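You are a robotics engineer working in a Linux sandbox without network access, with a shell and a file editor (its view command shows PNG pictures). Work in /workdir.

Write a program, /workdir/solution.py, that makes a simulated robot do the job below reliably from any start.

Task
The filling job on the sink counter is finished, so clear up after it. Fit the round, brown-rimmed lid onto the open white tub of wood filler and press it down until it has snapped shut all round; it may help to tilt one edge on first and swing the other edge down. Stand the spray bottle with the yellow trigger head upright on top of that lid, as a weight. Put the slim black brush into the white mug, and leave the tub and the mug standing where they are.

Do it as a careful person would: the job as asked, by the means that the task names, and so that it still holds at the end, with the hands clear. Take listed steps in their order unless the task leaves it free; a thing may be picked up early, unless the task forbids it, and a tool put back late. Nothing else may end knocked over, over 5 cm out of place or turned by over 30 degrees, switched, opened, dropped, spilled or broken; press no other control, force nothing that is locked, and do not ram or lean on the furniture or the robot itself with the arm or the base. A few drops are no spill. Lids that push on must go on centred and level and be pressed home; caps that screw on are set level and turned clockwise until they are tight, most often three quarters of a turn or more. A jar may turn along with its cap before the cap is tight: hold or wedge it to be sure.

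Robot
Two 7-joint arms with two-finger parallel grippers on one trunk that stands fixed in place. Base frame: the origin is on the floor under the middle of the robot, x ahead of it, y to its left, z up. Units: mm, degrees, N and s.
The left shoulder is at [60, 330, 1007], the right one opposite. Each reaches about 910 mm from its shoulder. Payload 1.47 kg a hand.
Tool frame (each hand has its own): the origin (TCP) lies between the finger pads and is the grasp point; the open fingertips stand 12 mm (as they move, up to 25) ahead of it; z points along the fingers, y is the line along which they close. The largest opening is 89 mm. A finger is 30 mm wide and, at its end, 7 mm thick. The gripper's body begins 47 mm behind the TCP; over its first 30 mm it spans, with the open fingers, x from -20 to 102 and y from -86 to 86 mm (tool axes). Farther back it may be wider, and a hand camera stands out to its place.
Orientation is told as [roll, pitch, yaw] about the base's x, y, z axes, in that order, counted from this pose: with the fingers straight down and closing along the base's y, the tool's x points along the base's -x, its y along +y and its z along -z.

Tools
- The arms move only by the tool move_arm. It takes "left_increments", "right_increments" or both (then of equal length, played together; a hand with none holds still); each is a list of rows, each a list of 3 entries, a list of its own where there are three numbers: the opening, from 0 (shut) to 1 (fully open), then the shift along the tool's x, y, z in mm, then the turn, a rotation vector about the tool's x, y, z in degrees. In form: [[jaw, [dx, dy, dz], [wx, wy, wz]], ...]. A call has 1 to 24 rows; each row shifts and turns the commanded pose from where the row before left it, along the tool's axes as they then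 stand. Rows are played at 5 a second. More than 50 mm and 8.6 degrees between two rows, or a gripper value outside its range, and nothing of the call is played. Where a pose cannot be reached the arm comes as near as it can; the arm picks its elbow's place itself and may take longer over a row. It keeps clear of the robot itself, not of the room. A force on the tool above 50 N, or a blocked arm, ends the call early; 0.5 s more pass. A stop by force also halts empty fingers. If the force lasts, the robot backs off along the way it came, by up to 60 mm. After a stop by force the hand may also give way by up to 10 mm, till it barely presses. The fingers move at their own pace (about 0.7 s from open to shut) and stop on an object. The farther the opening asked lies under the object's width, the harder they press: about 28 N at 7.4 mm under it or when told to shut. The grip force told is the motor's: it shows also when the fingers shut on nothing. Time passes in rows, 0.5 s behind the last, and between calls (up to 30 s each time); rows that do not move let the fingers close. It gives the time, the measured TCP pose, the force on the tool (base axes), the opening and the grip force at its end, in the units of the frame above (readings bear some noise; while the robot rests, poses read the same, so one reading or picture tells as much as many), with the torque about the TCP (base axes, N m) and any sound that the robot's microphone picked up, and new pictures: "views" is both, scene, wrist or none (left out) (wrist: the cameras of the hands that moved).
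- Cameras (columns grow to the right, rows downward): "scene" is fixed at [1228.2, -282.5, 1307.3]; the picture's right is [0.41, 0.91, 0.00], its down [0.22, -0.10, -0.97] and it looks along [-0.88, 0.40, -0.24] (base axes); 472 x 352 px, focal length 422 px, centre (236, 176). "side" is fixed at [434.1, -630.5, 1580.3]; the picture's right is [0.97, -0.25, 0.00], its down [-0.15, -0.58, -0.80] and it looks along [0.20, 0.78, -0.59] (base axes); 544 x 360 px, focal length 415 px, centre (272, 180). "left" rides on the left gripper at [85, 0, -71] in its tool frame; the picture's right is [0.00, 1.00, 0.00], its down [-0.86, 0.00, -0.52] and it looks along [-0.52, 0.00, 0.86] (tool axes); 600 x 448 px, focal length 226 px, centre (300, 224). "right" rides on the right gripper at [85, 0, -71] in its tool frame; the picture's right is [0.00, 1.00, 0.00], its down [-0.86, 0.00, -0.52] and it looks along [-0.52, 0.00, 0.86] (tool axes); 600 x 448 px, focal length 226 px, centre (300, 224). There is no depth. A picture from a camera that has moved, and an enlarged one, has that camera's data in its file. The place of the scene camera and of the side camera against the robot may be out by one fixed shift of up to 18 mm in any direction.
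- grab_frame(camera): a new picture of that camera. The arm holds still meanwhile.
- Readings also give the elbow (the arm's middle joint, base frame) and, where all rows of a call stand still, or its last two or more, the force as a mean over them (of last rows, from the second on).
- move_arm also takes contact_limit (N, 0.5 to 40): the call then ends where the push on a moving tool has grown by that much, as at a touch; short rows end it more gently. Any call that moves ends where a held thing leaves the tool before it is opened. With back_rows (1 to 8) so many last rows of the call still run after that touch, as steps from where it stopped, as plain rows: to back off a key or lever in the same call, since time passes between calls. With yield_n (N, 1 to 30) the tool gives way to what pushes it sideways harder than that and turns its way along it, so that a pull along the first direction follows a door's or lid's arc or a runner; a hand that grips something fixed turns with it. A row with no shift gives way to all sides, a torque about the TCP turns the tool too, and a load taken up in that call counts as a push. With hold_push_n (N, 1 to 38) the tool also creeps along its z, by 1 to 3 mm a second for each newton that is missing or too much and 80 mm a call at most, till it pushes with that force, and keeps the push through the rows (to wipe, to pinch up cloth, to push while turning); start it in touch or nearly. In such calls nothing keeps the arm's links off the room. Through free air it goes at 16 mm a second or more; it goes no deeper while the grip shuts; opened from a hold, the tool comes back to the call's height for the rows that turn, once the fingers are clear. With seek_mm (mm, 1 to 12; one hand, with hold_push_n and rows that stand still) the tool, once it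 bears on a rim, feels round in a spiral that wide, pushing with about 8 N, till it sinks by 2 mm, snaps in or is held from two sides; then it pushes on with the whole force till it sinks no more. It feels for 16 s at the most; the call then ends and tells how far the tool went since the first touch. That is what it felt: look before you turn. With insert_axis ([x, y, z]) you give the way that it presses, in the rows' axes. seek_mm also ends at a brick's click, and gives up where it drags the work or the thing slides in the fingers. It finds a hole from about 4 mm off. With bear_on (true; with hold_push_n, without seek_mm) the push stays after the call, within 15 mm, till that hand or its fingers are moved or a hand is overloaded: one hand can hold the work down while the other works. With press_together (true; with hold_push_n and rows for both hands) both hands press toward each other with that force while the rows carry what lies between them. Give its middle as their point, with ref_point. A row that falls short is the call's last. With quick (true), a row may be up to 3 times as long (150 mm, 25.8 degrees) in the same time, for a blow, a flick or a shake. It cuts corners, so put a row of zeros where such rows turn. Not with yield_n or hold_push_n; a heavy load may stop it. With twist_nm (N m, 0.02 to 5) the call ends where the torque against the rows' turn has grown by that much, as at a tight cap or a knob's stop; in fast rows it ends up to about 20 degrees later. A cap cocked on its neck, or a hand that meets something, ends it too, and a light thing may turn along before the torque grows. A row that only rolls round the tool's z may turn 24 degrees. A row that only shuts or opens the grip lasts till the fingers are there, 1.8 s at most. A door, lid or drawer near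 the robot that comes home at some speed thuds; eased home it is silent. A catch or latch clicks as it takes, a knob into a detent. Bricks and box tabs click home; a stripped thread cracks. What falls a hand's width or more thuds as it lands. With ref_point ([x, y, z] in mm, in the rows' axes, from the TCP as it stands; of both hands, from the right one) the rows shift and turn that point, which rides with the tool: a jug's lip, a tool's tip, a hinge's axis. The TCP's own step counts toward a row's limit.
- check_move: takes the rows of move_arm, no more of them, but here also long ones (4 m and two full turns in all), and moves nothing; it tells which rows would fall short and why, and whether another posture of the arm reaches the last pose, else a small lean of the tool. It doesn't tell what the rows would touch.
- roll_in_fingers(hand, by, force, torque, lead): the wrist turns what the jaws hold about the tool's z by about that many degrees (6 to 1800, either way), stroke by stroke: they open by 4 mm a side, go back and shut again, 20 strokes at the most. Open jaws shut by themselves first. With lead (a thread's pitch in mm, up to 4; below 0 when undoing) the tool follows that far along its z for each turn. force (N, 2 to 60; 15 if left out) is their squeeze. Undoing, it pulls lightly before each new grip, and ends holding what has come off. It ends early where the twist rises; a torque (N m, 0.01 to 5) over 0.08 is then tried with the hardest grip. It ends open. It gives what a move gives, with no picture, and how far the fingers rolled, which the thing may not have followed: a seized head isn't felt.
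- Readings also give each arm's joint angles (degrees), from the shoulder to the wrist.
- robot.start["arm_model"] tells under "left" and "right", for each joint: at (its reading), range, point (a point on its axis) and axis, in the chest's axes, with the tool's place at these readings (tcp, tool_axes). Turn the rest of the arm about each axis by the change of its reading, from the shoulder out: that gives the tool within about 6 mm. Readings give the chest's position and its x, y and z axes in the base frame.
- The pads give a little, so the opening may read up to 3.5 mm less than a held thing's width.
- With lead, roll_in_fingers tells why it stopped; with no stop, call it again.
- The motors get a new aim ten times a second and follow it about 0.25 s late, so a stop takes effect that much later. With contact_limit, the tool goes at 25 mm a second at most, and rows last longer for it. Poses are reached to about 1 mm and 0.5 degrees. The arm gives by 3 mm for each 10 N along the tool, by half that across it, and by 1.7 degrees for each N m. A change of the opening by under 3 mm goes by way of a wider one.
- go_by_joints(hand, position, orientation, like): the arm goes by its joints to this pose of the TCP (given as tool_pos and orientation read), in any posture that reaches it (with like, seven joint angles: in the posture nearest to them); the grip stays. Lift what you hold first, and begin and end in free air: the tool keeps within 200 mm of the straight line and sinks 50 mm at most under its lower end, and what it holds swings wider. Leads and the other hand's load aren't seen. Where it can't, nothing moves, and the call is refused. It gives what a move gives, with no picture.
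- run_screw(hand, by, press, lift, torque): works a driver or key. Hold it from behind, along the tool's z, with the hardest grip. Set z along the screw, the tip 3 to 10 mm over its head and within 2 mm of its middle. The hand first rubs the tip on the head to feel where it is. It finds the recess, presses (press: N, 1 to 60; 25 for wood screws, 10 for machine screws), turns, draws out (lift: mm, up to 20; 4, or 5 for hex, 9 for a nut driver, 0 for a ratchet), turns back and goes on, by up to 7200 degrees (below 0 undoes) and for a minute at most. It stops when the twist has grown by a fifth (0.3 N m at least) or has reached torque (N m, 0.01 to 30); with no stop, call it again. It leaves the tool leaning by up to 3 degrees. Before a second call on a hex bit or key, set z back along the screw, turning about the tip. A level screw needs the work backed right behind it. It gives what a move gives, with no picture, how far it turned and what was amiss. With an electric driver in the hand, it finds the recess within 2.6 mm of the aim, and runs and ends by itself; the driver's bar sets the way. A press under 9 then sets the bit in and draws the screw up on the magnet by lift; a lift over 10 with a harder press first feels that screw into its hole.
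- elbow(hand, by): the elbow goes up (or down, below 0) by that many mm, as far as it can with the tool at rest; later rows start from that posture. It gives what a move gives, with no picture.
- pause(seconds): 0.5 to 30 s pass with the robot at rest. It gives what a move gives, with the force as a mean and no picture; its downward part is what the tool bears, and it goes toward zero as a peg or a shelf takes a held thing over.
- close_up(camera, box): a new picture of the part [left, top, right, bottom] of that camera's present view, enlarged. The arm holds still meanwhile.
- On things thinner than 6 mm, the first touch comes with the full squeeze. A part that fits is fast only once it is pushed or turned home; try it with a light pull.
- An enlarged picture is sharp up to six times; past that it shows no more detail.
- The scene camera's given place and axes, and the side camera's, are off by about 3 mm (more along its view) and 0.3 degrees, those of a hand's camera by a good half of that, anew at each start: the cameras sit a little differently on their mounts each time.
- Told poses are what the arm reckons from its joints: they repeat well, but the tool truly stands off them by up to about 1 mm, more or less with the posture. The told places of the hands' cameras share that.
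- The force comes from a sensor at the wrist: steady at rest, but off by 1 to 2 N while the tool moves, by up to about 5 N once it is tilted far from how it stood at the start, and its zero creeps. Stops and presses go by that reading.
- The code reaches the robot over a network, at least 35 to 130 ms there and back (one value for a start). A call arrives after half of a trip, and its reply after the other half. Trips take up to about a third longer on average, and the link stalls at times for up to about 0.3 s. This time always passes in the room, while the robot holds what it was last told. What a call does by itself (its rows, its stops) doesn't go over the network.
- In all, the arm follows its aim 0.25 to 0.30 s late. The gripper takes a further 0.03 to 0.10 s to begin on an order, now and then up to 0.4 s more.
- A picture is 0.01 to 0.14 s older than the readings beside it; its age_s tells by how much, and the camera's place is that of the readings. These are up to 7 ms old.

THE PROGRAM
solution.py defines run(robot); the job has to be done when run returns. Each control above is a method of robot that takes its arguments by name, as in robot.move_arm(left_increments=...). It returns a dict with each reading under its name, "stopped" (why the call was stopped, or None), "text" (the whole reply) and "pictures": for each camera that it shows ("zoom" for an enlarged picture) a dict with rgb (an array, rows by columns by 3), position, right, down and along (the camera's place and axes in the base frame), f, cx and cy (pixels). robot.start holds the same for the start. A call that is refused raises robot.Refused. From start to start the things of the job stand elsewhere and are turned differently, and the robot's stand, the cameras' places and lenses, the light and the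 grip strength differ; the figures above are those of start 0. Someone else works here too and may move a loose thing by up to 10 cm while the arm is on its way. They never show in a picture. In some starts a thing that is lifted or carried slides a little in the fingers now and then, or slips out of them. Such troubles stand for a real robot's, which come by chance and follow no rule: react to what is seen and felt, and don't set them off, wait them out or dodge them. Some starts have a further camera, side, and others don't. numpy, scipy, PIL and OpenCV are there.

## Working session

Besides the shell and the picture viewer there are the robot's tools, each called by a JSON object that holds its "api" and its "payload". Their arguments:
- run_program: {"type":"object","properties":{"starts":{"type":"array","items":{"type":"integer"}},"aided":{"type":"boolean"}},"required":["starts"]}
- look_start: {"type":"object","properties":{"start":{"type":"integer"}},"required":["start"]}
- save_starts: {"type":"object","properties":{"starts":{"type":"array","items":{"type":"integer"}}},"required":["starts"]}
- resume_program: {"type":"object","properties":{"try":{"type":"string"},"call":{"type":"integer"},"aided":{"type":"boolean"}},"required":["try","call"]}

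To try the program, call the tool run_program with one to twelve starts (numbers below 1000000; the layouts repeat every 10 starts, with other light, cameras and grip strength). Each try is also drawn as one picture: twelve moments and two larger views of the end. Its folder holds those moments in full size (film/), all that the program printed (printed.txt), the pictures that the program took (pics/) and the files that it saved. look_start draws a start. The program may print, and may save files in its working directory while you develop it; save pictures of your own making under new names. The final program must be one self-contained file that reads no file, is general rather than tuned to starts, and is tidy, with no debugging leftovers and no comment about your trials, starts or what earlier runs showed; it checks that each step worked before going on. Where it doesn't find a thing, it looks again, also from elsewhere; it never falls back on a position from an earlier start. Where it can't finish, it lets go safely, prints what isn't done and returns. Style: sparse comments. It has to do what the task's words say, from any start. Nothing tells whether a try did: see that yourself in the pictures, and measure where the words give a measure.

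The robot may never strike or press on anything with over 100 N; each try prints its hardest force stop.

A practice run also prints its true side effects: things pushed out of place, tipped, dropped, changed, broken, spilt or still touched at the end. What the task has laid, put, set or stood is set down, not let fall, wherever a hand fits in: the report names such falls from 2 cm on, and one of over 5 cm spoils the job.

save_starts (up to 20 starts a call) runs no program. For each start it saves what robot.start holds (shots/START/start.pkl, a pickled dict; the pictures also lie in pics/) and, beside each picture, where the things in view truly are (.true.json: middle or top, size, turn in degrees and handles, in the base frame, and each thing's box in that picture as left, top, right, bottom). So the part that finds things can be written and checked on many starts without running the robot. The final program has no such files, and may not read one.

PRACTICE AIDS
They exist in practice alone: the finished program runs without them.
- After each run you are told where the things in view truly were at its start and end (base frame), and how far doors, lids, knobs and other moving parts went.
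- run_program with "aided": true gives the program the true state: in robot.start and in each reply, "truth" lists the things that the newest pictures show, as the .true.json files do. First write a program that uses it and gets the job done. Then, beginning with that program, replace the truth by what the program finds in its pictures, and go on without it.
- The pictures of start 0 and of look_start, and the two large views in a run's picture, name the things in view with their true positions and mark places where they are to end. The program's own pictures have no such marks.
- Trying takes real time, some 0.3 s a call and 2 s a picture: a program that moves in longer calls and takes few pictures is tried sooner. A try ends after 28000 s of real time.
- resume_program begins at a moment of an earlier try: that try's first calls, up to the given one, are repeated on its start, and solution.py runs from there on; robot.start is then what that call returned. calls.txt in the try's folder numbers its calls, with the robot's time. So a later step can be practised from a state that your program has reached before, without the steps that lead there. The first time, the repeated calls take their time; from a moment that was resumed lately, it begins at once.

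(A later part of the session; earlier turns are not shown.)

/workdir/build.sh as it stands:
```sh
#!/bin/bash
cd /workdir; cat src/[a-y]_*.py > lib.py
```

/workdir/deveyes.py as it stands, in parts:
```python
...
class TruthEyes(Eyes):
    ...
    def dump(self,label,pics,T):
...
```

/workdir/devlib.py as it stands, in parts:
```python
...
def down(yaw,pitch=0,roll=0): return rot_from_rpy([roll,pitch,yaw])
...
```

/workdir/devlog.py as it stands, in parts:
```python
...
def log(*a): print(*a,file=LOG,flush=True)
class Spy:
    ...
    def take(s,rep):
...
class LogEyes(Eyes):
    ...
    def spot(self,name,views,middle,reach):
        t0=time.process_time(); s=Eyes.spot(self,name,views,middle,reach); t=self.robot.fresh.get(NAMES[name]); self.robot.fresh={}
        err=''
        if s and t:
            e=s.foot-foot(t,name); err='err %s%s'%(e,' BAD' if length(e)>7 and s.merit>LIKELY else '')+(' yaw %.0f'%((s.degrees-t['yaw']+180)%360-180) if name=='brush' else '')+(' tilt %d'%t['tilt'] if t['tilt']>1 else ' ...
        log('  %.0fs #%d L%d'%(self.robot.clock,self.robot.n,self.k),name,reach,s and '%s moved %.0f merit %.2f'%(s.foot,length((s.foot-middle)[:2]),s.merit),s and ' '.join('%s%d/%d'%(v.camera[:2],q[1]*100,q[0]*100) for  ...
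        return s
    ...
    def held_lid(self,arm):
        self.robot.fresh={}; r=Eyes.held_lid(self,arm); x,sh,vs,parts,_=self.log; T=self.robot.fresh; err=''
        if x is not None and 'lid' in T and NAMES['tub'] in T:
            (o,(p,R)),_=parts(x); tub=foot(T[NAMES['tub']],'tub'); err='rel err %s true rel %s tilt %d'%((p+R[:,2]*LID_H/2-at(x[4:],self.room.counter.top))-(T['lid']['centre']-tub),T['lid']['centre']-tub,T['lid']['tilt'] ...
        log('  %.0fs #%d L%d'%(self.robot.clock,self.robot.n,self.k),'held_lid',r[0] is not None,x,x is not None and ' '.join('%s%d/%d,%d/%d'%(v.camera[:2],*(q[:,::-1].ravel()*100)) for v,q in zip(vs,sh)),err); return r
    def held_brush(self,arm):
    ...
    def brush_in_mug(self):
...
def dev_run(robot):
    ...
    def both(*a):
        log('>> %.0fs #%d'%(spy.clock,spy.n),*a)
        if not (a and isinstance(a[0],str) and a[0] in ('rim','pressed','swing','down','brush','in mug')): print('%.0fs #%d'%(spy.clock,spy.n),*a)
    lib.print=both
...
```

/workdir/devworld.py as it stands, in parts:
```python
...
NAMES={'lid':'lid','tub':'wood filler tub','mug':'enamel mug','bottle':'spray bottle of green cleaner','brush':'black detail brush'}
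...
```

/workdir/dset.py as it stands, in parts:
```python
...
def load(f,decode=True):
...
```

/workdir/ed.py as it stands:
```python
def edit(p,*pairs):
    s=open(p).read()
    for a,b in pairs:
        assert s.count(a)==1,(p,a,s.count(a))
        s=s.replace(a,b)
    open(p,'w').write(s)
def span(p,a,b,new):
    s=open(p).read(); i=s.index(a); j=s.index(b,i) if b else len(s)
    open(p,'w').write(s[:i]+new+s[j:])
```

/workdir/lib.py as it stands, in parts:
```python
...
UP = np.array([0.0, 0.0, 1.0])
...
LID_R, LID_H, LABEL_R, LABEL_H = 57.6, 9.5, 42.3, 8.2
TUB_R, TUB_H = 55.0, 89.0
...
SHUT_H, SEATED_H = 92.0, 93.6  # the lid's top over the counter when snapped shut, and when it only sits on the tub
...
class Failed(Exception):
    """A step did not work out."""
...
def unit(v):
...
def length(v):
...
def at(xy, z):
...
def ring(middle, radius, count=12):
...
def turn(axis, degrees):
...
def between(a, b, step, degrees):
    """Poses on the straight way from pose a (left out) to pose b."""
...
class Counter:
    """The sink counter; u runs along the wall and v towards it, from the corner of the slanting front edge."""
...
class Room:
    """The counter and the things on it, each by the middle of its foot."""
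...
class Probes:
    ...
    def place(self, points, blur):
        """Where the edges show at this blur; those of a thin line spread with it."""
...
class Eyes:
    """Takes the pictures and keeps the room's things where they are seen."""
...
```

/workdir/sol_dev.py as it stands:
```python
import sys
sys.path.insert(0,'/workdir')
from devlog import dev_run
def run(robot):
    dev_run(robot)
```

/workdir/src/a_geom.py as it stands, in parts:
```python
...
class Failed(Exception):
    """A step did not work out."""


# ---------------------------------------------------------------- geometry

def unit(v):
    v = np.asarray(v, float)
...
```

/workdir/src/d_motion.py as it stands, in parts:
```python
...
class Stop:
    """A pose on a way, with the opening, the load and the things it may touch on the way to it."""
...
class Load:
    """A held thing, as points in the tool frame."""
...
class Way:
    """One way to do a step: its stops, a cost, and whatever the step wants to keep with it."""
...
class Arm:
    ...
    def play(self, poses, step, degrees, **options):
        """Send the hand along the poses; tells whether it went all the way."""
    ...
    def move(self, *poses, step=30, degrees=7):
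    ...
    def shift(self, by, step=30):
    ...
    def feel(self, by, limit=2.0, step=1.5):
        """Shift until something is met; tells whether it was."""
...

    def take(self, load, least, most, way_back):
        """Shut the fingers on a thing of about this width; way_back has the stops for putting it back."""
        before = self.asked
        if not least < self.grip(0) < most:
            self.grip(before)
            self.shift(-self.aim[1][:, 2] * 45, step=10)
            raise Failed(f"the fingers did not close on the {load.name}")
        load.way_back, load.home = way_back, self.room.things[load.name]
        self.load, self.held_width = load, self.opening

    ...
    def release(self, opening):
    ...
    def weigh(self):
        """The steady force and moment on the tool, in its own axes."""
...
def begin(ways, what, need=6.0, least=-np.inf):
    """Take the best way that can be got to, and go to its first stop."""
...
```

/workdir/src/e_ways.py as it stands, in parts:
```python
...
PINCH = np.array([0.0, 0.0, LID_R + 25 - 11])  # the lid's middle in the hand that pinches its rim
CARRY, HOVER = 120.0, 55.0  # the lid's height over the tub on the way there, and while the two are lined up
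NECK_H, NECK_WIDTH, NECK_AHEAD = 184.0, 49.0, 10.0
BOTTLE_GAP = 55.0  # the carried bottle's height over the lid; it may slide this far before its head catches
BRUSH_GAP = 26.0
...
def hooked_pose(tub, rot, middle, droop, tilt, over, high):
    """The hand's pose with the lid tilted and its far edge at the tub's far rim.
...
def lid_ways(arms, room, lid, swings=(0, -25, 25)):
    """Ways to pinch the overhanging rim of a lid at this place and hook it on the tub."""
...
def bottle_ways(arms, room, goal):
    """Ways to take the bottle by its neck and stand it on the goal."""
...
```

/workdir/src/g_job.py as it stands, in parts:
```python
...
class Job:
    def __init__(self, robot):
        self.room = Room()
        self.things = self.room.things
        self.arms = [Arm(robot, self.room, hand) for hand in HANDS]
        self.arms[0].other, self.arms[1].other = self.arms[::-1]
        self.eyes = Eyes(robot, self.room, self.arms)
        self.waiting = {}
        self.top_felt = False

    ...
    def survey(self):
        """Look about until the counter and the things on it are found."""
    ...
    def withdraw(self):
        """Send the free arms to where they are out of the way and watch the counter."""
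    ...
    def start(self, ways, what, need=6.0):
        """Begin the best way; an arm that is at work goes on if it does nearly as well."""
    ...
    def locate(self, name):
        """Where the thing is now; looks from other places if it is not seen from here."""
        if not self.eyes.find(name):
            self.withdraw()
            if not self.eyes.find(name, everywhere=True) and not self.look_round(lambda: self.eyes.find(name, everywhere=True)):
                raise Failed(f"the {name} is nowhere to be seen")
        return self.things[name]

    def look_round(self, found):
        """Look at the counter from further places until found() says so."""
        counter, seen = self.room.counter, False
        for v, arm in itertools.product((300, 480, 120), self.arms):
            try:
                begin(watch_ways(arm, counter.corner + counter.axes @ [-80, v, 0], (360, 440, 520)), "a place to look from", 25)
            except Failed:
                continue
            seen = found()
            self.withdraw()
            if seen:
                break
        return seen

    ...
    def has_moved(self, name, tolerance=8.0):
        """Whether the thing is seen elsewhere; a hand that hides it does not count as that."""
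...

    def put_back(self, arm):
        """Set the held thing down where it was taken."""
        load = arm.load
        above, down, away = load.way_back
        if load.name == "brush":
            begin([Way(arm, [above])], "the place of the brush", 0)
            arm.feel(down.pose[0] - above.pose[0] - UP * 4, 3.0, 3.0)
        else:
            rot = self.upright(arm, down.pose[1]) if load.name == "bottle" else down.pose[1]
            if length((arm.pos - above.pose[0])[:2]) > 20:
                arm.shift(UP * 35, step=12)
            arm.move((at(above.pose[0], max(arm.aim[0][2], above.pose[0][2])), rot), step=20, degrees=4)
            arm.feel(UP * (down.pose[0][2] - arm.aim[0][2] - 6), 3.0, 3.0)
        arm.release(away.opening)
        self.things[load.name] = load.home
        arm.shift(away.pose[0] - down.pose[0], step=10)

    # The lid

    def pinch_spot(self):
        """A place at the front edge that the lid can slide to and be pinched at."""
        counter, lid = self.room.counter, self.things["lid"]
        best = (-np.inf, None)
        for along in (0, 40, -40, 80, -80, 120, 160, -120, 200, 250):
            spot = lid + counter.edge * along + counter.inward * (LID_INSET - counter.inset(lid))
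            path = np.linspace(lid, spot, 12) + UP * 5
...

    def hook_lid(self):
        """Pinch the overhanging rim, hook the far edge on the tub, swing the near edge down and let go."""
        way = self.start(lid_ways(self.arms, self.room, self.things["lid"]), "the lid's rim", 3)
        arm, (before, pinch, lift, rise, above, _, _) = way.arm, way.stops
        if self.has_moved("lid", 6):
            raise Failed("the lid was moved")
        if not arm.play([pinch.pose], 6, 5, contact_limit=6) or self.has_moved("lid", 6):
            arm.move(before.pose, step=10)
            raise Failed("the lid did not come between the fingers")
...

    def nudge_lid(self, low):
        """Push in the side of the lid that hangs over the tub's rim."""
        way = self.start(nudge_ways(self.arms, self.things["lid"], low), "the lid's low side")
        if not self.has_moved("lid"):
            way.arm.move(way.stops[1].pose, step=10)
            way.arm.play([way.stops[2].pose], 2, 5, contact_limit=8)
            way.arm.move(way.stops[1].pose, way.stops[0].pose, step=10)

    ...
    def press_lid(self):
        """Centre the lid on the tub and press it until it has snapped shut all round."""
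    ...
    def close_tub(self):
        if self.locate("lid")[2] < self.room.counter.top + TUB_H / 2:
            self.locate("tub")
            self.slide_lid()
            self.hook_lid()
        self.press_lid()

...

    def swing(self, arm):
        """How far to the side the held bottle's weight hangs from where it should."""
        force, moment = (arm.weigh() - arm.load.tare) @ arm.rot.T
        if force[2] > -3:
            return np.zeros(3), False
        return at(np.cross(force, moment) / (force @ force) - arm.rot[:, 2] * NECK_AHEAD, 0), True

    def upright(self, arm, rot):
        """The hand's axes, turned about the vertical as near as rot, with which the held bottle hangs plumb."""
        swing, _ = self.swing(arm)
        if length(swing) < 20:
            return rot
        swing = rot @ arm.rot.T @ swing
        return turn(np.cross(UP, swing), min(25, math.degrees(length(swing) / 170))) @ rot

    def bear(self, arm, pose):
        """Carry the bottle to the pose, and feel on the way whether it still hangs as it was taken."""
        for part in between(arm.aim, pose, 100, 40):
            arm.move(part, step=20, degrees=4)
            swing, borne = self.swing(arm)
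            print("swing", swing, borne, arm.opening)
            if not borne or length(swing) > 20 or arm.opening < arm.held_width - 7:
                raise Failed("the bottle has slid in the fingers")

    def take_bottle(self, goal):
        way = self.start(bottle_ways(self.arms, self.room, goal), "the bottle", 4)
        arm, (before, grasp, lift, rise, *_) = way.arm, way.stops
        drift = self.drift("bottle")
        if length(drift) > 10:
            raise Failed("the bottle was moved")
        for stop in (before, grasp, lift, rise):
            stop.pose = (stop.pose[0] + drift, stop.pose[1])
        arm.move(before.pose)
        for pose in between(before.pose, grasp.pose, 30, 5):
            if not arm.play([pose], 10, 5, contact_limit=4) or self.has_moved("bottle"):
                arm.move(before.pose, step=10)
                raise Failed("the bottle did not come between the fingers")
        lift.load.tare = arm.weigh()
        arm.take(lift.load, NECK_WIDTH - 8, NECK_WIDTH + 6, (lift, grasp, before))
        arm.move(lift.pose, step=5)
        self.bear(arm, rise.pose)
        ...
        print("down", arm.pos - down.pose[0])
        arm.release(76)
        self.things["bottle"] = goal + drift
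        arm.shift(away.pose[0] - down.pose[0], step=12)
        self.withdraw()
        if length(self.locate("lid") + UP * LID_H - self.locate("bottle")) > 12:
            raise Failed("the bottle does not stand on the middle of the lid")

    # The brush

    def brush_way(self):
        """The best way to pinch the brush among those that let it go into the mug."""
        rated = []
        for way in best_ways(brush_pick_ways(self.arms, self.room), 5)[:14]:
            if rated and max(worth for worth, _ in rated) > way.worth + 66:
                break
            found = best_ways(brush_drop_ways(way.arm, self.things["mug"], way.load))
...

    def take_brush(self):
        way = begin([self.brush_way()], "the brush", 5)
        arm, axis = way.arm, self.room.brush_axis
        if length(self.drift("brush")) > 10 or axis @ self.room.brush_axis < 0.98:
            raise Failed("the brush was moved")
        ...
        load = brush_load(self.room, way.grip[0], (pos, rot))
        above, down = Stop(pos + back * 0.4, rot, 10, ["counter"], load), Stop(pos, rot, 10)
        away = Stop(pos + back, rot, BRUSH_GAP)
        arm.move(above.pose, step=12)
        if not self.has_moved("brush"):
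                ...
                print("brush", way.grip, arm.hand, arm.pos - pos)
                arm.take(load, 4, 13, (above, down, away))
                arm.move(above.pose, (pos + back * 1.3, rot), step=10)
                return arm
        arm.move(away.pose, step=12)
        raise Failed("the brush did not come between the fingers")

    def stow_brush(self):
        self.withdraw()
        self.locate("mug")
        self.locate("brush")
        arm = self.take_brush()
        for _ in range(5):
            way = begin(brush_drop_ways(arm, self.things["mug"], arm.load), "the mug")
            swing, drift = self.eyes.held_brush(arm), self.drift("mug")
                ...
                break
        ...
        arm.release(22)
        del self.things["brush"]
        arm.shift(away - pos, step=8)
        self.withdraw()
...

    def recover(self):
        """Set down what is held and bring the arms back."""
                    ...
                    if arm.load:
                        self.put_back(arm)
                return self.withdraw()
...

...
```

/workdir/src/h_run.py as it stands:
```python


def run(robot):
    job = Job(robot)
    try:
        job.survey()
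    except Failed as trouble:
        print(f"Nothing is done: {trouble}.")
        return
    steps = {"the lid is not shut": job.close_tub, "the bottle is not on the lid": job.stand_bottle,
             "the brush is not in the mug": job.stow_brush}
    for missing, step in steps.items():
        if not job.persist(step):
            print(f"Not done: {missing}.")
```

```bash
cd /workdir && python - <<'E'
from ed import *
edit('src/d_motion.py',
('''    def take(self, load, least, most, way_back):
        """Shut the fingers on a thing of about this width; way_back has the stops for putting it back."""
''','''    def take(self, load, least, most, put_back):
        """Shut the fingers on a thing of about this width; put_back() is to undo that after a mishap."""
'''),
('load.way_back, load.home = way_back, self.room.things[load.name]','load.put_back, load.tare = put_back, tare'),
('''        before = self.asked
        if not least''','''        before, tare = self.asked, self.weigh()
        if not least'''),
)
span('src/g_job.py','    def put_back(self, arm):','    # The lid','')
edit('src/g_job.py',
('for v, arm in itertools.product((300, 480, 120), self.arms):','for v, arm in itertools.product((300, 480, 120), [arm for arm in self.arms if not arm.load]):'))
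span('src/g_job.py','    def hook_lid(self):','    def nudge_lid(','''    def lay_lid_back(self, arm, pinch, away):
        """Set the held lid's far edge where it lay, and swing the pinched edge down about it."""
        (pos, rot), high = pinch.pose, self.room.counter.top + TUB_H + CARRY
        arc = [(pos + 2 * LID_R * (rot[:, 2] * (1 - math.cos(angle)) + UP * math.sin(angle)), rot)
               for angle in np.radians(np.linspace(np.clip(arm.load.droop, 0, 90), 0, 7))]
        arm.move((at(arm.aim[0], high), arm.aim[1]), (at(arc[0][0], high), rot), (arc[0][0] + UP * 30, rot), step=15, degrees=4)
        arm.feel(-UP * 30, 3.0, 3.0)
        arm.move(*arc[1:], step=4)
        arm.release(away.opening)
        arm.move(away.pose, step=8)

    def hook_lid(self):
        """Pinch the overhanging rim, hook the far edge on the tub, swing the near edge down and let go."""
        way = self.start(lid_ways(self.arms, self.room, self.things["lid"]), "the lid's rim", 3)
        arm, (before, pinch, lift, rise, above, _, _) = way.arm, way.stops
        if self.has_moved("lid", 6):
            raise Failed("the lid was moved")
        if not arm.play([pinch.pose], 6, 5, contact_limit=6) or self.has_moved("lid", 6):
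            arm.move(before.pose, step=10)
            raise Failed("the lid did not come between the fingers")
        lid = lift.load
        lid.middle, lid.droop = PINCH, 0.0
        arm.take(lid, 6, 13, lambda: self.lay_lid_back(arm, pinch, before))
        arm.move(lift.pose, step=8)
        arm.move(rise.pose, above.pose, step=20)

        def hooked(tilt, over, high):
            return hooked_pose(self.things["tub"], above.pose[1], lid.middle, lid.droop, tilt, over, high)

        for _ in range(8):
            over_tub = self.eyes.held_lid(arm)
            if lid.droop > STEEPEST:
                raise Failed("the lid has swung down in the fingers")
            hover, tilt = hooked(0, 0, max(HOVER, 16 + 2 * LID_R * math.sin(math.radians(lid.droop)))), max(20, lid.droop)
            if over_tub and length(hover[0] - arm.aim[0]) > 8:
                arm.move(hover, step=15)
                continue
            if over_tub:
                arm.move(hooked(tilt, 12, 20), step=10, degrees=4)
                arm.move(hooked(tilt, 12, -3), hooked(20, 12, -3), hooked(20, 7, -1), step=3)
                arm.move(hooked(20, -2, 0.5), step=1.5)
                arm.move(hooked(10, -1, 0.5), step=2, degrees=1.5)
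                if self.eyes.held_lid(arm) and length((hooked(10, -1, 0.5)[0] - arm.aim[0])[:2]) < 8:
                    break
                arm.shift(UP * 35, step=10)
            arm.move((at(arm.aim[0], above.pose[0][2]), above.pose[1]), step=15, degrees=5)
            self.locate("tub")
            arm.move(hooked(0, 0, CARRY), step=20)
        else:
            raise Failed("the lid could not be lined up with the tub")
        arm.shift(UP * 2)
        arm.release(17)
        self.things["lid"] = self.things["tub"] + UP * (SEATED_H - LID_H)
        arm.shift(-arm.aim[1][:, 2] * 25, step=3)
        arm.shift(-above.pose[1][:, 2] * 25 + UP * 30)

''')
edit('src/e_ways.py',('NECK_H, NECK_WIDTH','STEEPEST = 42.0  # the most that the lid may droop in the fingers and still be hooked on\nNECK_H, NECK_WIDTH'))
span('src/g_job.py','    def swing(self, arm):','    # The brush','''    def swing(self, arm):
        """How far to the side the held bottle's weight hangs from where it should, and whether the hand bears it."""
        force, moment = (arm.weigh() - arm.load.tare) @ arm.rot.T
        if force[2] > -3:
            return np.zeros(3), False
        return at(np.cross(force, moment) / (force @ force) - arm.rot[:, 2] * NECK_AHEAD, 0), True

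    def bear(self, arm, pose):
        """Carry the bottle to the pose, and feel on the way whether it still hangs as it was taken."""
        for part in between(arm.aim, pose, 80, 40):
            arm.move(part, step=20, degrees=4)
            swing, borne = self.swing(arm)
            print("swing", swing, borne, arm.opening)
            if not borne or length(swing) > 20 or arm.opening < arm.held_width - 5:
                raise Failed("the bottle has slid in the fingers")

    def leave_bottle(self, arm, level):
        """Let go of the bottle that stands at this level; the fingers first sink from under its head if it has slid."""
        tare, slid = arm.load.tare, arm.pos[2] - level - NECK_H
        arm.load = None
        for opening in np.linspace(arm.opening, 76, max(1, round(slid / 9)) + 1)[1:]:
            arm.asked = opening
            arm.shift(-UP * (slid / round(slid / 9) if slid > 9 else 0), step=3)
        for _ in range(3):
            if ((arm.weigh() - tare) @ arm.rot.T)[0, 2] > -2:
                break
            arm.shift(-UP * 6, step=3)
        arm.shift(-unit(at(arm.aim[1][:, 2], 0)) * 85, step=10)

    def stand_bottle_back(self, arm, foot, grasp, above):
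        """Stand the held bottle plumb near where it was taken."""
        pos, rot = above.pose
        swing = rot @ arm.rot.T @ self.swing(arm)[0]
        if length(swing) > 28:
            rot = turn(np.cross(UP, swing), min(25, math.degrees(length(swing) / 170))) @ rot
        arm.move((at(pos, arm.aim[0][2]), rot), step=20, degrees=4)
        arm.feel(UP * (grasp.pose[0][2] - 6 - arm.aim[0][2]), 4.0, 3.0)
        self.things["bottle"] = foot + at(pos - grasp.pose[0], 0)
        self.leave_bottle(arm, foot[2])

    def take_bottle(self, goal):
        way = self.start(bottle_ways(self.arms, self.room, goal), "the bottle", 4)
        arm, (before, grasp, lift, rise, *_) = way.arm, way.stops
        drift, foot = self.drift("bottle"), self.things["bottle"]
        if length(drift) > 10:
            raise Failed("the bottle was moved")
        for stop in (before, grasp, lift, rise):
            stop.pose = (stop.pose[0] + drift, stop.pose[1])
        arm.move(before.pose)
        for pose in between(before.pose, grasp.pose, 30, 5):
            if not arm.play([pose], 10, 5, contact_limit=4) or self.has_moved("bottle"):
                arm.move(before.pose, step=10)
                raise Failed("the bottle did not come between the fingers")
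        arm.take(lift.load, NECK_WIDTH - 8, NECK_WIDTH + 6, lambda: self.stand_bottle_back(arm, foot, grasp, lift))
        arm.move(lift.pose, step=5)
        self.bear(arm, rise.pose)
        return way

    def stand_bottle(self):
        self.withdraw()
        goal = self.locate("lid") + UP * LID_H
        if length(self.locate("bottle") - goal) < 12:
            return
        way = self.take_bottle(goal)
        arm, (*_, above, down, _) = way.arm, way.stops
        for _ in range(3):
            drift = at(self.things["lid"] - goal, 0)
            self.bear(arm, (above.pose[0] + drift, above.pose[1]))
            if self.has_moved("lid"):
                continue
            met = arm.feel(-UP * (BOTTLE_GAP + 8), 4.0, 3.0)
            if met and not self.has_moved("lid", 12):
                break
            arm.move((above.pose[0] + drift, above.pose[1]), step=10)
        else:
            raise Failed("the bottle did not come to stand on the lid")
        print("down", arm.pos - down.pose[0])
        self.things["bottle"] = goal + drift
        self.leave_bottle(arm, goal[2])
        self.withdraw()
        if length(self.locate("lid") + UP * LID_H - self.locate("bottle")) > 12:
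            raise Failed("the bottle does not stand on the middle of the lid")

''')
edit('src/g_job.py',
('''    def take_brush(self):
''','''    def lay_brush_back(self, arm, above, down):
        begin([Way(arm, [above])], "the place of the brush", 0)
        arm.feel(down - above.pose[0] - UP * 4, 3.0, 3.0)
        arm.release(BRUSH_GAP)
        arm.shift((above.pose[0] - down) * 2.5, step=10)

    def take_brush(self):
'''),
('''        above, down = Stop(pos + back * 0.4, rot, 10, ["counter"], load), Stop(pos, rot, 10)
        away = Stop(pos + back, rot, BRUSH_GAP)
''','''        above = Stop(pos + back * 0.4, rot, 10, ["counter"], load)
'''),
('arm.take(load, 4, 13, (above, down, away))','arm.take(load, 4, 13, lambda: self.lay_brush_back(arm, above, pos))'),
('arm.move(away.pose, step=12)\n        raise Failed("the brush did','arm.move((pos + back, rot), step=12)\n        raise Failed("the brush did'),
('self.put_back(arm)','arm.load.put_back()'),
)
edit('devlog.py',('''        self.robot.fresh={}; r=Eyes.held_lid(self,arm); x,sh,vs,parts,_=self.log; T=self.robot.fresh; err=''
        if x is not None and''','''        self.robot.fresh={}
        try: r=Eyes.held_lid(self,arm)
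        except Failed as e: r=e
        x,sh,vs,parts,_=self.log; T=self.robot.fresh; err='tilt %s'%T.get('lid',{}).get('tilt')
        if len(x)>4 and'''),
("""'held_lid',r[0] is not None,x,x is not None and ' '.join('%s%d/%d,%d/%d'%(v.camera[:2],*(q[:,::-1].ravel()*100)) for v,q in zip(vs,sh)),err); return r""",
 """'held_lid',r,x,' '.join(v.camera[:2]+','.join('%d/%d'%tuple(u[::-1]*100) for u in q) for v,q in zip(vs,sh)),err)
        if isinstance(r,Failed): raise r
        return r"""))
E
./build.sh; cat > devres2.py <<'E'
from devlog import *
from devlog import log
import json
def resumed_job(robot,run,look):
    """A Job at a moment of a logged run."""
    S=pickle.load(open('/workdir/runs/%s/start.pkl'%run,'rb')); d=pickle.load(open('/workdir/runs/%s/look_%03d.pkl'%(run,look),'rb'))
    now=robot.pause(seconds=.5); pics={}
    for c in ('scene','side','right','left'):
        try: pics[c]=robot.grab_frame(camera=c)['pictures'][c]
        except robot.Refused: pass
    robot.start.update({**S,**now,'pictures':pics})
    spy=Spy(robot); lib.Eyes=LogEyes
    def both(*a): log('>> %.0fs #%d'%(spy.clock,spy.n),*a); print('%.0fs #%d'%(spy.clock,spy.n),*a)
    lib.print=both
    job=lib.Job(spy); job.room.counter=Counter(*d['counter']); job.things.update(d['things']); job.room.brush_axis=d['axis']; job.eyes.offsets=dict(d['offsets']); job.top_felt=True
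    pickle.dump(S,open('start.pkl','wb'))
    return job,spy,d
def show(job,names=('lid','tub')):
    r=job.eyes.robot; r.fresh={}; r.grab_frame(camera='scene')
    print([(n,r.T[NAMES[n]]['centre'],r.T[NAMES[n]]['tilt']) for n in names],[(a.pos,a.opening,a.force) for a in job.arms if a.load])
E
cat > solution.py <<'E'
import sys
sys.path.insert(0,'/workdir')
from devres2 import *
def run(robot):
    job,spy,d=resumed_job(robot,'026_start27',14)
    arm=job.arms[0]; arm.asked=0; pos,rot=d['arms']['right']['pos'],d['arms']['right']['rot']
    lid=Load('lid',ring(arm.pos+arm.rot@PINCH,LID_R),arm.aim); arm.load=lid; arm.held_width=9.9
    show(job); arm.shift(UP*66-arm.rot[:,2]*10,step=10); job.locate('tub'); job.eyes.held_lid(arm); show(job); print(lid.droop,lid.middle)
    old=arm.move
    def mv(*poses,**k):
        for p in poses: old(p,**k); show(job)
    arm.move=mv
    job.lay_lid_back(arm,Stop(pos,rot,30),Stop(pos-rot[:,2]*45,rot,30))
E
```

```text
(no output)
```

{"api": "resume_program", "payload": {"try": "026_start27", "call": 93, "aided": true}}

```text
start 27: the program ran to its end; ended at 151 s after 46 calls; force stops 0; side effects: filler tub was pushed out of place; picture: runs/032_start27/film.png
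truly, at the start (base frame, mm): wood filler tub middle [714.0, -143.0, 990.0], turned 45.0 degrees; spray bottle of green cleaner middle [695.0, 175.0, 1064.0], turned -45.0 degrees; lid middle [613.0, -245.0, 950.0], turned -45.0 degrees; black detail brush middle [658.0, -60.0, 949.0], turned 51.0 degrees; enamel mug middle [774.0, 28.0, 985.0], turned -42.0 degrees; spray trigger middle [675.0, 195.0, 1196.0], turned to -0.0 degrees (shut 0.0, open 18.0); spray head middle [690.0, 180.0, 1100.0], turned -45.0 degrees
truly, at the end (base frame, mm): wood filler tub middle [781.0, -100.0, 990.0], turned 34.0 degrees; spray bottle of green cleaner middle [695.0, 175.0, 1064.0], turned -45.0 degrees; lid middle [527.0, -228.0, 950.0], turned -45.0 degrees; black detail brush middle [658.0, -60.0, 949.0], turned 51.0 degrees; enamel mug middle [774.0, 28.0, 985.0], turned -42.0 degrees; spray trigger middle [675.0, 195.0, 1196.0], turned to -0.0 degrees (shut 0.0, open 18.0); spray head middle [690.0, 180.0, 1100.0], turned -45.0 degrees
truly, parts that move: spray trigger turns from 0 (shut) to 18 (open) degrees: -0 at the start, -0 to -0 on the way, -0 at the end; hot tap turns from 0 (shut) to 85 (open) degrees: 0 at the start, 0 to 0 on the way, 0 at the end; swing spout turns from -35 (shut) to 70 (open) degrees: 0 at the start, 0 to 0 on the way, 0 at the end
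[('lid', [693.0, -130.0, 1041.0], 60), ('tub', [781.0, -100.0, 990.0], 0)] [(array([ 648.4, -114.8, 1088.2]), 9.9, array([-4.1,  0.7, -0.2]))]
[('lid', [687.0, -129.0, 1109.0], 56), ('tub', [781.0, -100.0, 990.0], 0)] [(array([ 639.3, -112.7, 1155.5]), 9.5, array([ 0.1,  0.2, -0.2]))]
55.76450632641384 [-2.6 -1.2 75.3]
[('lid', [687.0, -129.0, 1109.0], 56), ('tub', [781.0, -100.0, 990.0], 0)] [(array([ 639.3, -112.8, 1155.1]), 9.5, array([-0.2,  0.4, -0.2]))]
[('lid', [546.0, -233.0, 1107.0], 56), ('tub', [781.0, -100.0, 990.0], 0)] [(array([ 497.8, -217.4, 1153. ]), 9.5, array([-0.1,  0.4, -0.3]))]
[('lid', [547.0, -234.0, 1029.0], 56), ('tub', [781.0, -100.0, 990.0], 0)] [(array([ 498.7, -217.8, 1075.1]), 9.5, array([-0.3,  0.4, -0.1]))]
[('lid', [538.0, -231.0, 993.0], 50), ('tub', [781.0, -100.0, 990.0], 0)] [(array([ 485.9, -212.7, 1035. ]), 9.9, array([-0.4, -0.3,  3.1]))]
[('lid', [532.0, -228.0, 987.0], 40), ('tub', [781.0, -100.0, 990.0], 0)] [(array([ 472.9, -206.8, 1021.5]), 10.3, array([-3.5,  1.1,  5.5]))]
[('lid', [530.0, -228.0, 978.0], 29), ('tub', [781.0, -100.0, 990.0], 0)] [(array([ 464.6, -205.3, 1004.4]), 10.3, array([-1.8,  1.3,  2.6]))]
[('lid', [529.0, -228.0, 969.0], 19), ('tub', [781.0, -100.0, 990.0], 0)] [(array([ 458.1, -202.9,  986.2]), 10.6, array([-0.3,  0.4,  0.1]))]
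[('lid', [528.0, -228.0, 960.0], 10), ('tub', [781.0, -100.0, 990.0], 0)] [(array([ 454.4, -202. ,  969.1]), 9.5, array([-0.4,  0.7,  0.6]))]
[('lid', [527.0, -228.0, 950.0], 1), ('tub', [781.0, -100.0, 990.0], 0)] [(array([ 452.9, -201.3,  950.3]), 9.5, array([-0.2,  0.5,  0.8]))]
[('lid', [527.0, -228.0, 950.0], 0), ('tub', [781.0, -100.0, 990.0], 0)] []
```

```bash
cd /workdir && python - <<'E'
from ed import *
edit('src/g_job.py',
('''    def hook_lid(self):
        """Pinch the overhanging rim, hook the far edge on the tub, swing the near edge down and let go."""
''','''    def take_lid(self):
        """Pinch the overhanging rim and bring the lid high over the tub."""
'''),
('''        lid = lift.load
        lid.middle, lid.droop = PINCH, 0.0
        arm.take(lid, 6, 13,''','''        lift.load.middle, lift.load.droop = PINCH, 0.0
        arm.take(lift.load, 6, 13,'''),
('''        arm.move(rise.pose, above.pose, step=20)

        def hooked(tilt, over, high):
            return hooked_pose(self.things["tub"], above.pose[1], lid.middle, lid.droop, tilt, over, high)
''','''        arm.move(rise.pose, above.pose, step=20)
        return arm

    def hook_lid(self, arm):
        """Hook the held lid's far edge on the tub, swing the near edge down and let go."""
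        lid, (start, rot) = arm.load, arm.aim

        def hooked(tilt, over, high):
            return hooked_pose(self.things["tub"], rot, lid.middle, lid.droop, tilt, over, high)
'''),
('arm.move((at(arm.aim[0], above.pose[0][2]), above.pose[1]), step=15, degrees=5)','arm.move((at(arm.aim[0], start[2]), rot), step=15, degrees=5)'),
('arm.shift(-above.pose[1][:, 2] * 25 + UP * 30)','arm.shift(-rot[:, 2] * 25 + UP * 30)'),
('            self.hook_lid()\n','            self.hook_lid(self.take_lid())\n'),
)
E
./build.sh; cat > solution.py <<'E'
import sys
sys.path.insert(0,'/workdir')
from devres2 import *
def run(robot):
    job,spy,d=resumed_job(robot,'026_start27',14)
    arm=job.arms[0]; arm.asked=0; pos,rot=d['arms']['right']['pos'],d['arms']['right']['rot']
    lid=Load('lid',ring(arm.pos+arm.rot@PINCH,LID_R),arm.aim); arm.load=lid; arm.held_width=9.9
    arm.shift(UP*66-arm.rot[:,2]*10,step=10); job.locate('tub'); job.eyes.held_lid(arm); top=arm.aim
    arc=[(pos+2*LID_R*(rot[:,2]*(1-math.cos(a))+UP*math.sin(a)),rot) for a in np.radians([56,48,41])]
    arm.move((at(arc[0][0],top[0][2]),rot),arc[0],step=15); arm.move(*arc[1:],step=4); show(job)
    arm.move((at(arc[2][0],top[0][2]),rot),hooked_pose(job.things['tub'],top[1],PINCH,0,0,0,CARRY),step=15); show(job)
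    old=arm.move
    def mv(*poses,**k):
        for p in poses: old(p,**k); show(job)
    arm.move=mv; lib.STEEPEST=46
    job.hook_lid(arm); arm.move=old
    job.press_lid(); show(job)
E
```

```text
(no output)
```

{"api": "resume_program", "payload": {"try": "026_start27", "call": 93, "aided": true}}

```text
start 27: the program crashed; ended at 145 s after 32 calls; force stops 0; side effects: filler tub was pushed out of place; filler tub/cap is still touched; picture: runs/033_start27/film.png
truly, at the start (base frame, mm): wood filler tub middle [714.0, -143.0, 990.0], turned 45.0 degrees; spray bottle of green cleaner middle [695.0, 175.0, 1064.0], turned -45.0 degrees; lid middle [613.0, -245.0, 950.0], turned -45.0 degrees; black detail brush middle [658.0, -60.0, 949.0], turned 51.0 degrees; enamel mug middle [774.0, 28.0, 985.0], turned -42.0 degrees; spray trigger middle [675.0, 195.0, 1196.0], turned to -0.0 degrees (shut 0.0, open 18.0); spray head middle [690.0, 180.0, 1100.0], turned -45.0 degrees
truly, at the end (base frame, mm): wood filler tub middle [781.0, -100.0, 990.0], turned 34.0 degrees; spray bottle of green cleaner middle [695.0, 175.0, 1064.0], turned -45.0 degrees; lid middle [765.0, -92.0, 1113.0], turned -58.0 degrees; black detail brush middle [658.0, -60.0, 949.0], turned 51.0 degrees; enamel mug middle [774.0, 28.0, 985.0], turned -42.0 degrees; spray head middle [690.0, 180.0, 1100.0], turned -45.0 degrees; spray trigger middle [675.0, 195.0, 1196.0], turned to -0.0 degrees (shut 0.0, open 18.0); swing spout middle [1024.0, -288.0, 1069.0], turned to 0.0 degrees (shut -35.0, open 70.0); hot tap middle [1061.0, -213.0, 999.0], turned to 0.0 degrees (shut 0.0, open 85.0)
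truly, parts that move: spray trigger turns from 0 (shut) to 18 (open) degrees: -0 at the start, -0 to -0 on the way, -0 at the end; swing spout turns from -35 (shut) to 70 (open) degrees: 0 at the start, 0 to 0 on the way, 0 at the end; hot tap turns from 0 (shut) to 85 (open) degrees: 0 at the start, 0 to 0 on the way, 0 at the end
[('lid', [535.0, -229.0, 989.0], 44), ('tub', [781.0, -100.0, 990.0], 0)] [(array([ 477.9, -209.2, 1027.1]), 9.9, array([-2.1,  0.4,  4.5]))]
[('lid', [765.0, -92.0, 1113.0], 53), ('tub', [781.0, -100.0, 990.0], 0)] [(array([ 714.7,  -75.5, 1156.8]), 9.5, array([-0.4,  0.4,  0. ]))]
Traceback (most recent call last):
  File "solution.py", line 16, in run
    job.hook_lid(arm); arm.move=old
    ~~~~~~~~~~~~^^^^^
  File "/workdir/lib.py", line 1509, in hook_lid
    raise Failed("the lid has swung down in the fingers")
lib.Failed: the lid has swung down in the fingers
```

```bash
cd /workdir && sed -i 's/lib.STEEPEST=46/lib.STEEPEST=62/' solution.py
```

```text
(no output)
```

{"api": "resume_program", "payload": {"try": "026_start27", "call": 93, "aided": true}}

```text
start 27: the program ran to its end; ended at 234 s after 107 calls; force stops 0; side effects: none; picture: runs/034_start27/film.png
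truly, at the start (base frame, mm): wood filler tub middle [714.0, -143.0, 990.0], turned 45.0 degrees; spray bottle of green cleaner middle [695.0, 175.0, 1064.0], turned -45.0 degrees; lid middle [613.0, -245.0, 950.0], turned -45.0 degrees; black detail brush middle [658.0, -60.0, 949.0], turned 51.0 degrees; enamel mug middle [774.0, 28.0, 985.0], turned -42.0 degrees; spray trigger middle [675.0, 195.0, 1196.0], turned to -0.0 degrees (shut 0.0, open 18.0); spray head middle [690.0, 180.0, 1100.0], turned -45.0 degrees
truly, at the end (base frame, mm): wood filler tub middle [720.0, -139.0, 990.0], turned 47.0 degrees; spray bottle of green cleaner middle [695.0, 175.0, 1064.0], turned -45.0 degrees; lid middle [720.0, -139.0, 1033.0], turned -49.0 degrees; black detail brush middle [658.0, -60.0, 949.0], turned 51.0 degrees; enamel mug middle [774.0, 28.0, 985.0], turned -42.0 degrees; swing spout middle [1024.0, -288.0, 1069.0], turned to 0.0 degrees (shut -35.0, open 70.0); hot tap middle [1061.0, -213.0, 999.0], turned to 0.0 degrees (shut 0.0, open 85.0); spray head middle [690.0, 180.0, 1100.0], turned -45.0 degrees; spray trigger middle [675.0, 195.0, 1196.0], turned to -0.0 degrees (shut 0.0, open 18.0); cold tap middle [1133.0, -285.0, 999.0], turned to 0.0 degrees (shut 0.0, open 85.0)
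truly, parts that move: spray trigger turns from 0 (shut) to 18 (open) degrees: -0 at the start, -0 to -0 on the way, -0 at the end; swing spout turns from -35 (shut) to 70 (open) degrees: 0 at the start, 0 to 0 on the way, 0 at the end; hot tap turns from 0 (shut) to 85 (open) degrees: 0 at the start, 0 to 0 on the way, 0 at the end; cold tap turns from 0 (shut) to 85 (open) degrees: 0 at the start, 0 to 0 on the way, 0 at the end
[('lid', [536.0, -233.0, 999.0], 30), ('tub', [719.0, -141.0, 990.0], 0)] [(array([ 476.9, -209.4, 1026.2]), 10.3, array([-0.1,  0.2, -0.1]))]
[('lid', [711.0, -139.0, 1127.0], 30), ('tub', [719.0, -141.0, 990.0], 0)] [(array([ 651.8, -115.4, 1153.9]), 10.3, array([-0.3,  0.3,  0.2]))]
[('lid', [712.0, -140.0, 1078.0], 30), ('tub', [719.0, -141.0, 990.0], 0)] [(array([ 652.3, -116.4, 1104.9]), 10.3, array([-0.3,  0.3, -0.1]))]
[('lid', [737.0, -149.0, 1080.0], 30), ('tub', [719.0, -141.0, 990.0], 0)] [(array([ 677.8, -125.1, 1107.4]), 10.3, array([-0.3,  0.4,  0. ]))]
[('lid', [737.0, -148.0, 1057.0], 30), ('tub', [719.0, -141.0, 990.0], 0)] [(array([ 677.6, -124.6, 1083.8]), 10.3, array([-0.2,  0.4, -0.1]))]
[('lid', [734.0, -147.0, 1047.0], 21), ('tub', [719.0, -141.0, 990.0], 0)] [(array([ 670.8, -122.2, 1067.3]), 10.6, array([0.5, 0.1, 0.7]))]
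[('lid', [729.0, -146.0, 1050.0], 21), ('tub', [719.0, -141.0, 990.0], 0)] [(array([ 665.3, -120.8, 1069.4]), 10.6, array([-0.2,  0.1, -0.1]))]
[('lid', [722.0, -143.0, 1051.0], 20), ('tub', [718.0, -141.0, 990.0], 0)] [(array([ 658. , -117.9, 1070. ]), 10.6, array([ 1.7,  0.1, -0.4]))]
[('lid', [720.0, -143.0, 1042.0], 11), ('tub', [718.0, -141.0, 990.0], 0)] [(array([ 653.7, -116.1, 1052.1]), 9.5, array([ 0.1, -0.3,  0.5]))]
[('lid', [720.0, -143.0, 1043.0], 11), ('tub', [718.0, -141.0, 990.0], 0)] [(array([ 653.5, -116. , 1053.1]), 9.5, array([0.1, 0.2, 0. ]))]
[('lid', [718.0, -141.0, 1034.0], 0), ('tub', [718.0, -141.0, 990.0], 0)] []
[('lid', [718.0, -141.0, 1034.0], 0), ('tub', [718.0, -141.0, 990.0], 0)] []
194s #70 rim [91.8 91.9 92.  92.1]
234s #101 pressed [90.4 90.4 90.2 90.3 90.1] [1, 0]
[('lid', [720.0, -139.0, 1033.0], 0), ('tub', [720.0, -139.0, 990.0], 0)] []
```

```bash
cd /workdir && python - <<'E'
from ed import *
edit('src/a_geom.py',('''    """A step did not work out."""
''','''    """A step did not work out."""


class Lost(Failed):
    """A thing was not found from any place."""
'''))
edit('src/g_job.py',('raise Failed(f"the {name} is nowhere to be seen")','raise Lost(f"the {name} is nowhere to be seen")'),
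('''        self.locate("mug")
        self.locate("brush")
''','''        self.locate("mug")
        if "brush" not in self.things and self.eyes.brush_in_mug():
            return
        self.locate("brush")
'''),
('''        del self.things["brush"]
''',''),
('''lambda: self.lay_brush_back(arm, above, pos))
''','''lambda: self.lay_brush_back(arm, above, pos))
                del self.things["brush"]
'''),
('''        self.room = Room()
''','''        self.room, self.mishaps = Room(), (Failed, robot.Refused)
'''),
)
span('src/g_job.py','    def recover(self):',None,'''    # Mishaps

    def recover(self):
        """Set down what is held, where it was taken or else where it is, and bring the arms back."""
        for attempt in range(4):
            try:
                for arm in self.arms:
                    if arm.load and attempt < 2:
                        arm.load.put_back()
                    elif arm.load:
                        arm.feel(-UP * 300, 4.0, 4.0)
                        arm.release(arm.opening + 25)
                        arm.shift(-arm.aim[1][:, 2] * 60)
                return self.withdraw()
            except self.mishaps as trouble:
                print(trouble)

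    def persist(self, step, patience=8):
        """Do the step, beginning anew after each mishap; tells whether it got done."""
        while patience > 0:
            try:
                step()
                return True
            except self.mishaps as trouble:
                print(trouble)
                patience -= 4 if isinstance(trouble, Lost) else 1
                self.recover()
        return False
''')
open('src/h_run.py','w').write('''

def run(robot):
    job = Job(robot)
    try:
        job.survey()
    except job.mishaps as trouble:
        print(f"Nothing is done: {trouble}.")
        return
    shut = job.persist(job.close_tub)
    weighted = shut and job.persist(job.stand_bottle)
    stowed = job.persist(job.stow_brush)
    weighted = weighted and job.persist(job.stand_bottle)  # only looks, if the bottle still stands there
    for done, what in ((shut, "shutting the tub"), (weighted, "standing the bottle on the lid"),
                       (stowed, "putting the brush into the mug")):
        print(f"{'Done' if done else 'Not done'}: {what}.")
''')
edit('devlog.py',("in ('rim','pressed','swing','down','brush','in mug'))","in ('rim','pressed','swing','down','brush','in mug') or str(a[0]).startswith('Done'))"))
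E
./build.sh; cp sol_dev.py solution.py; python -c "import lib"
```

```text
(no output)
```

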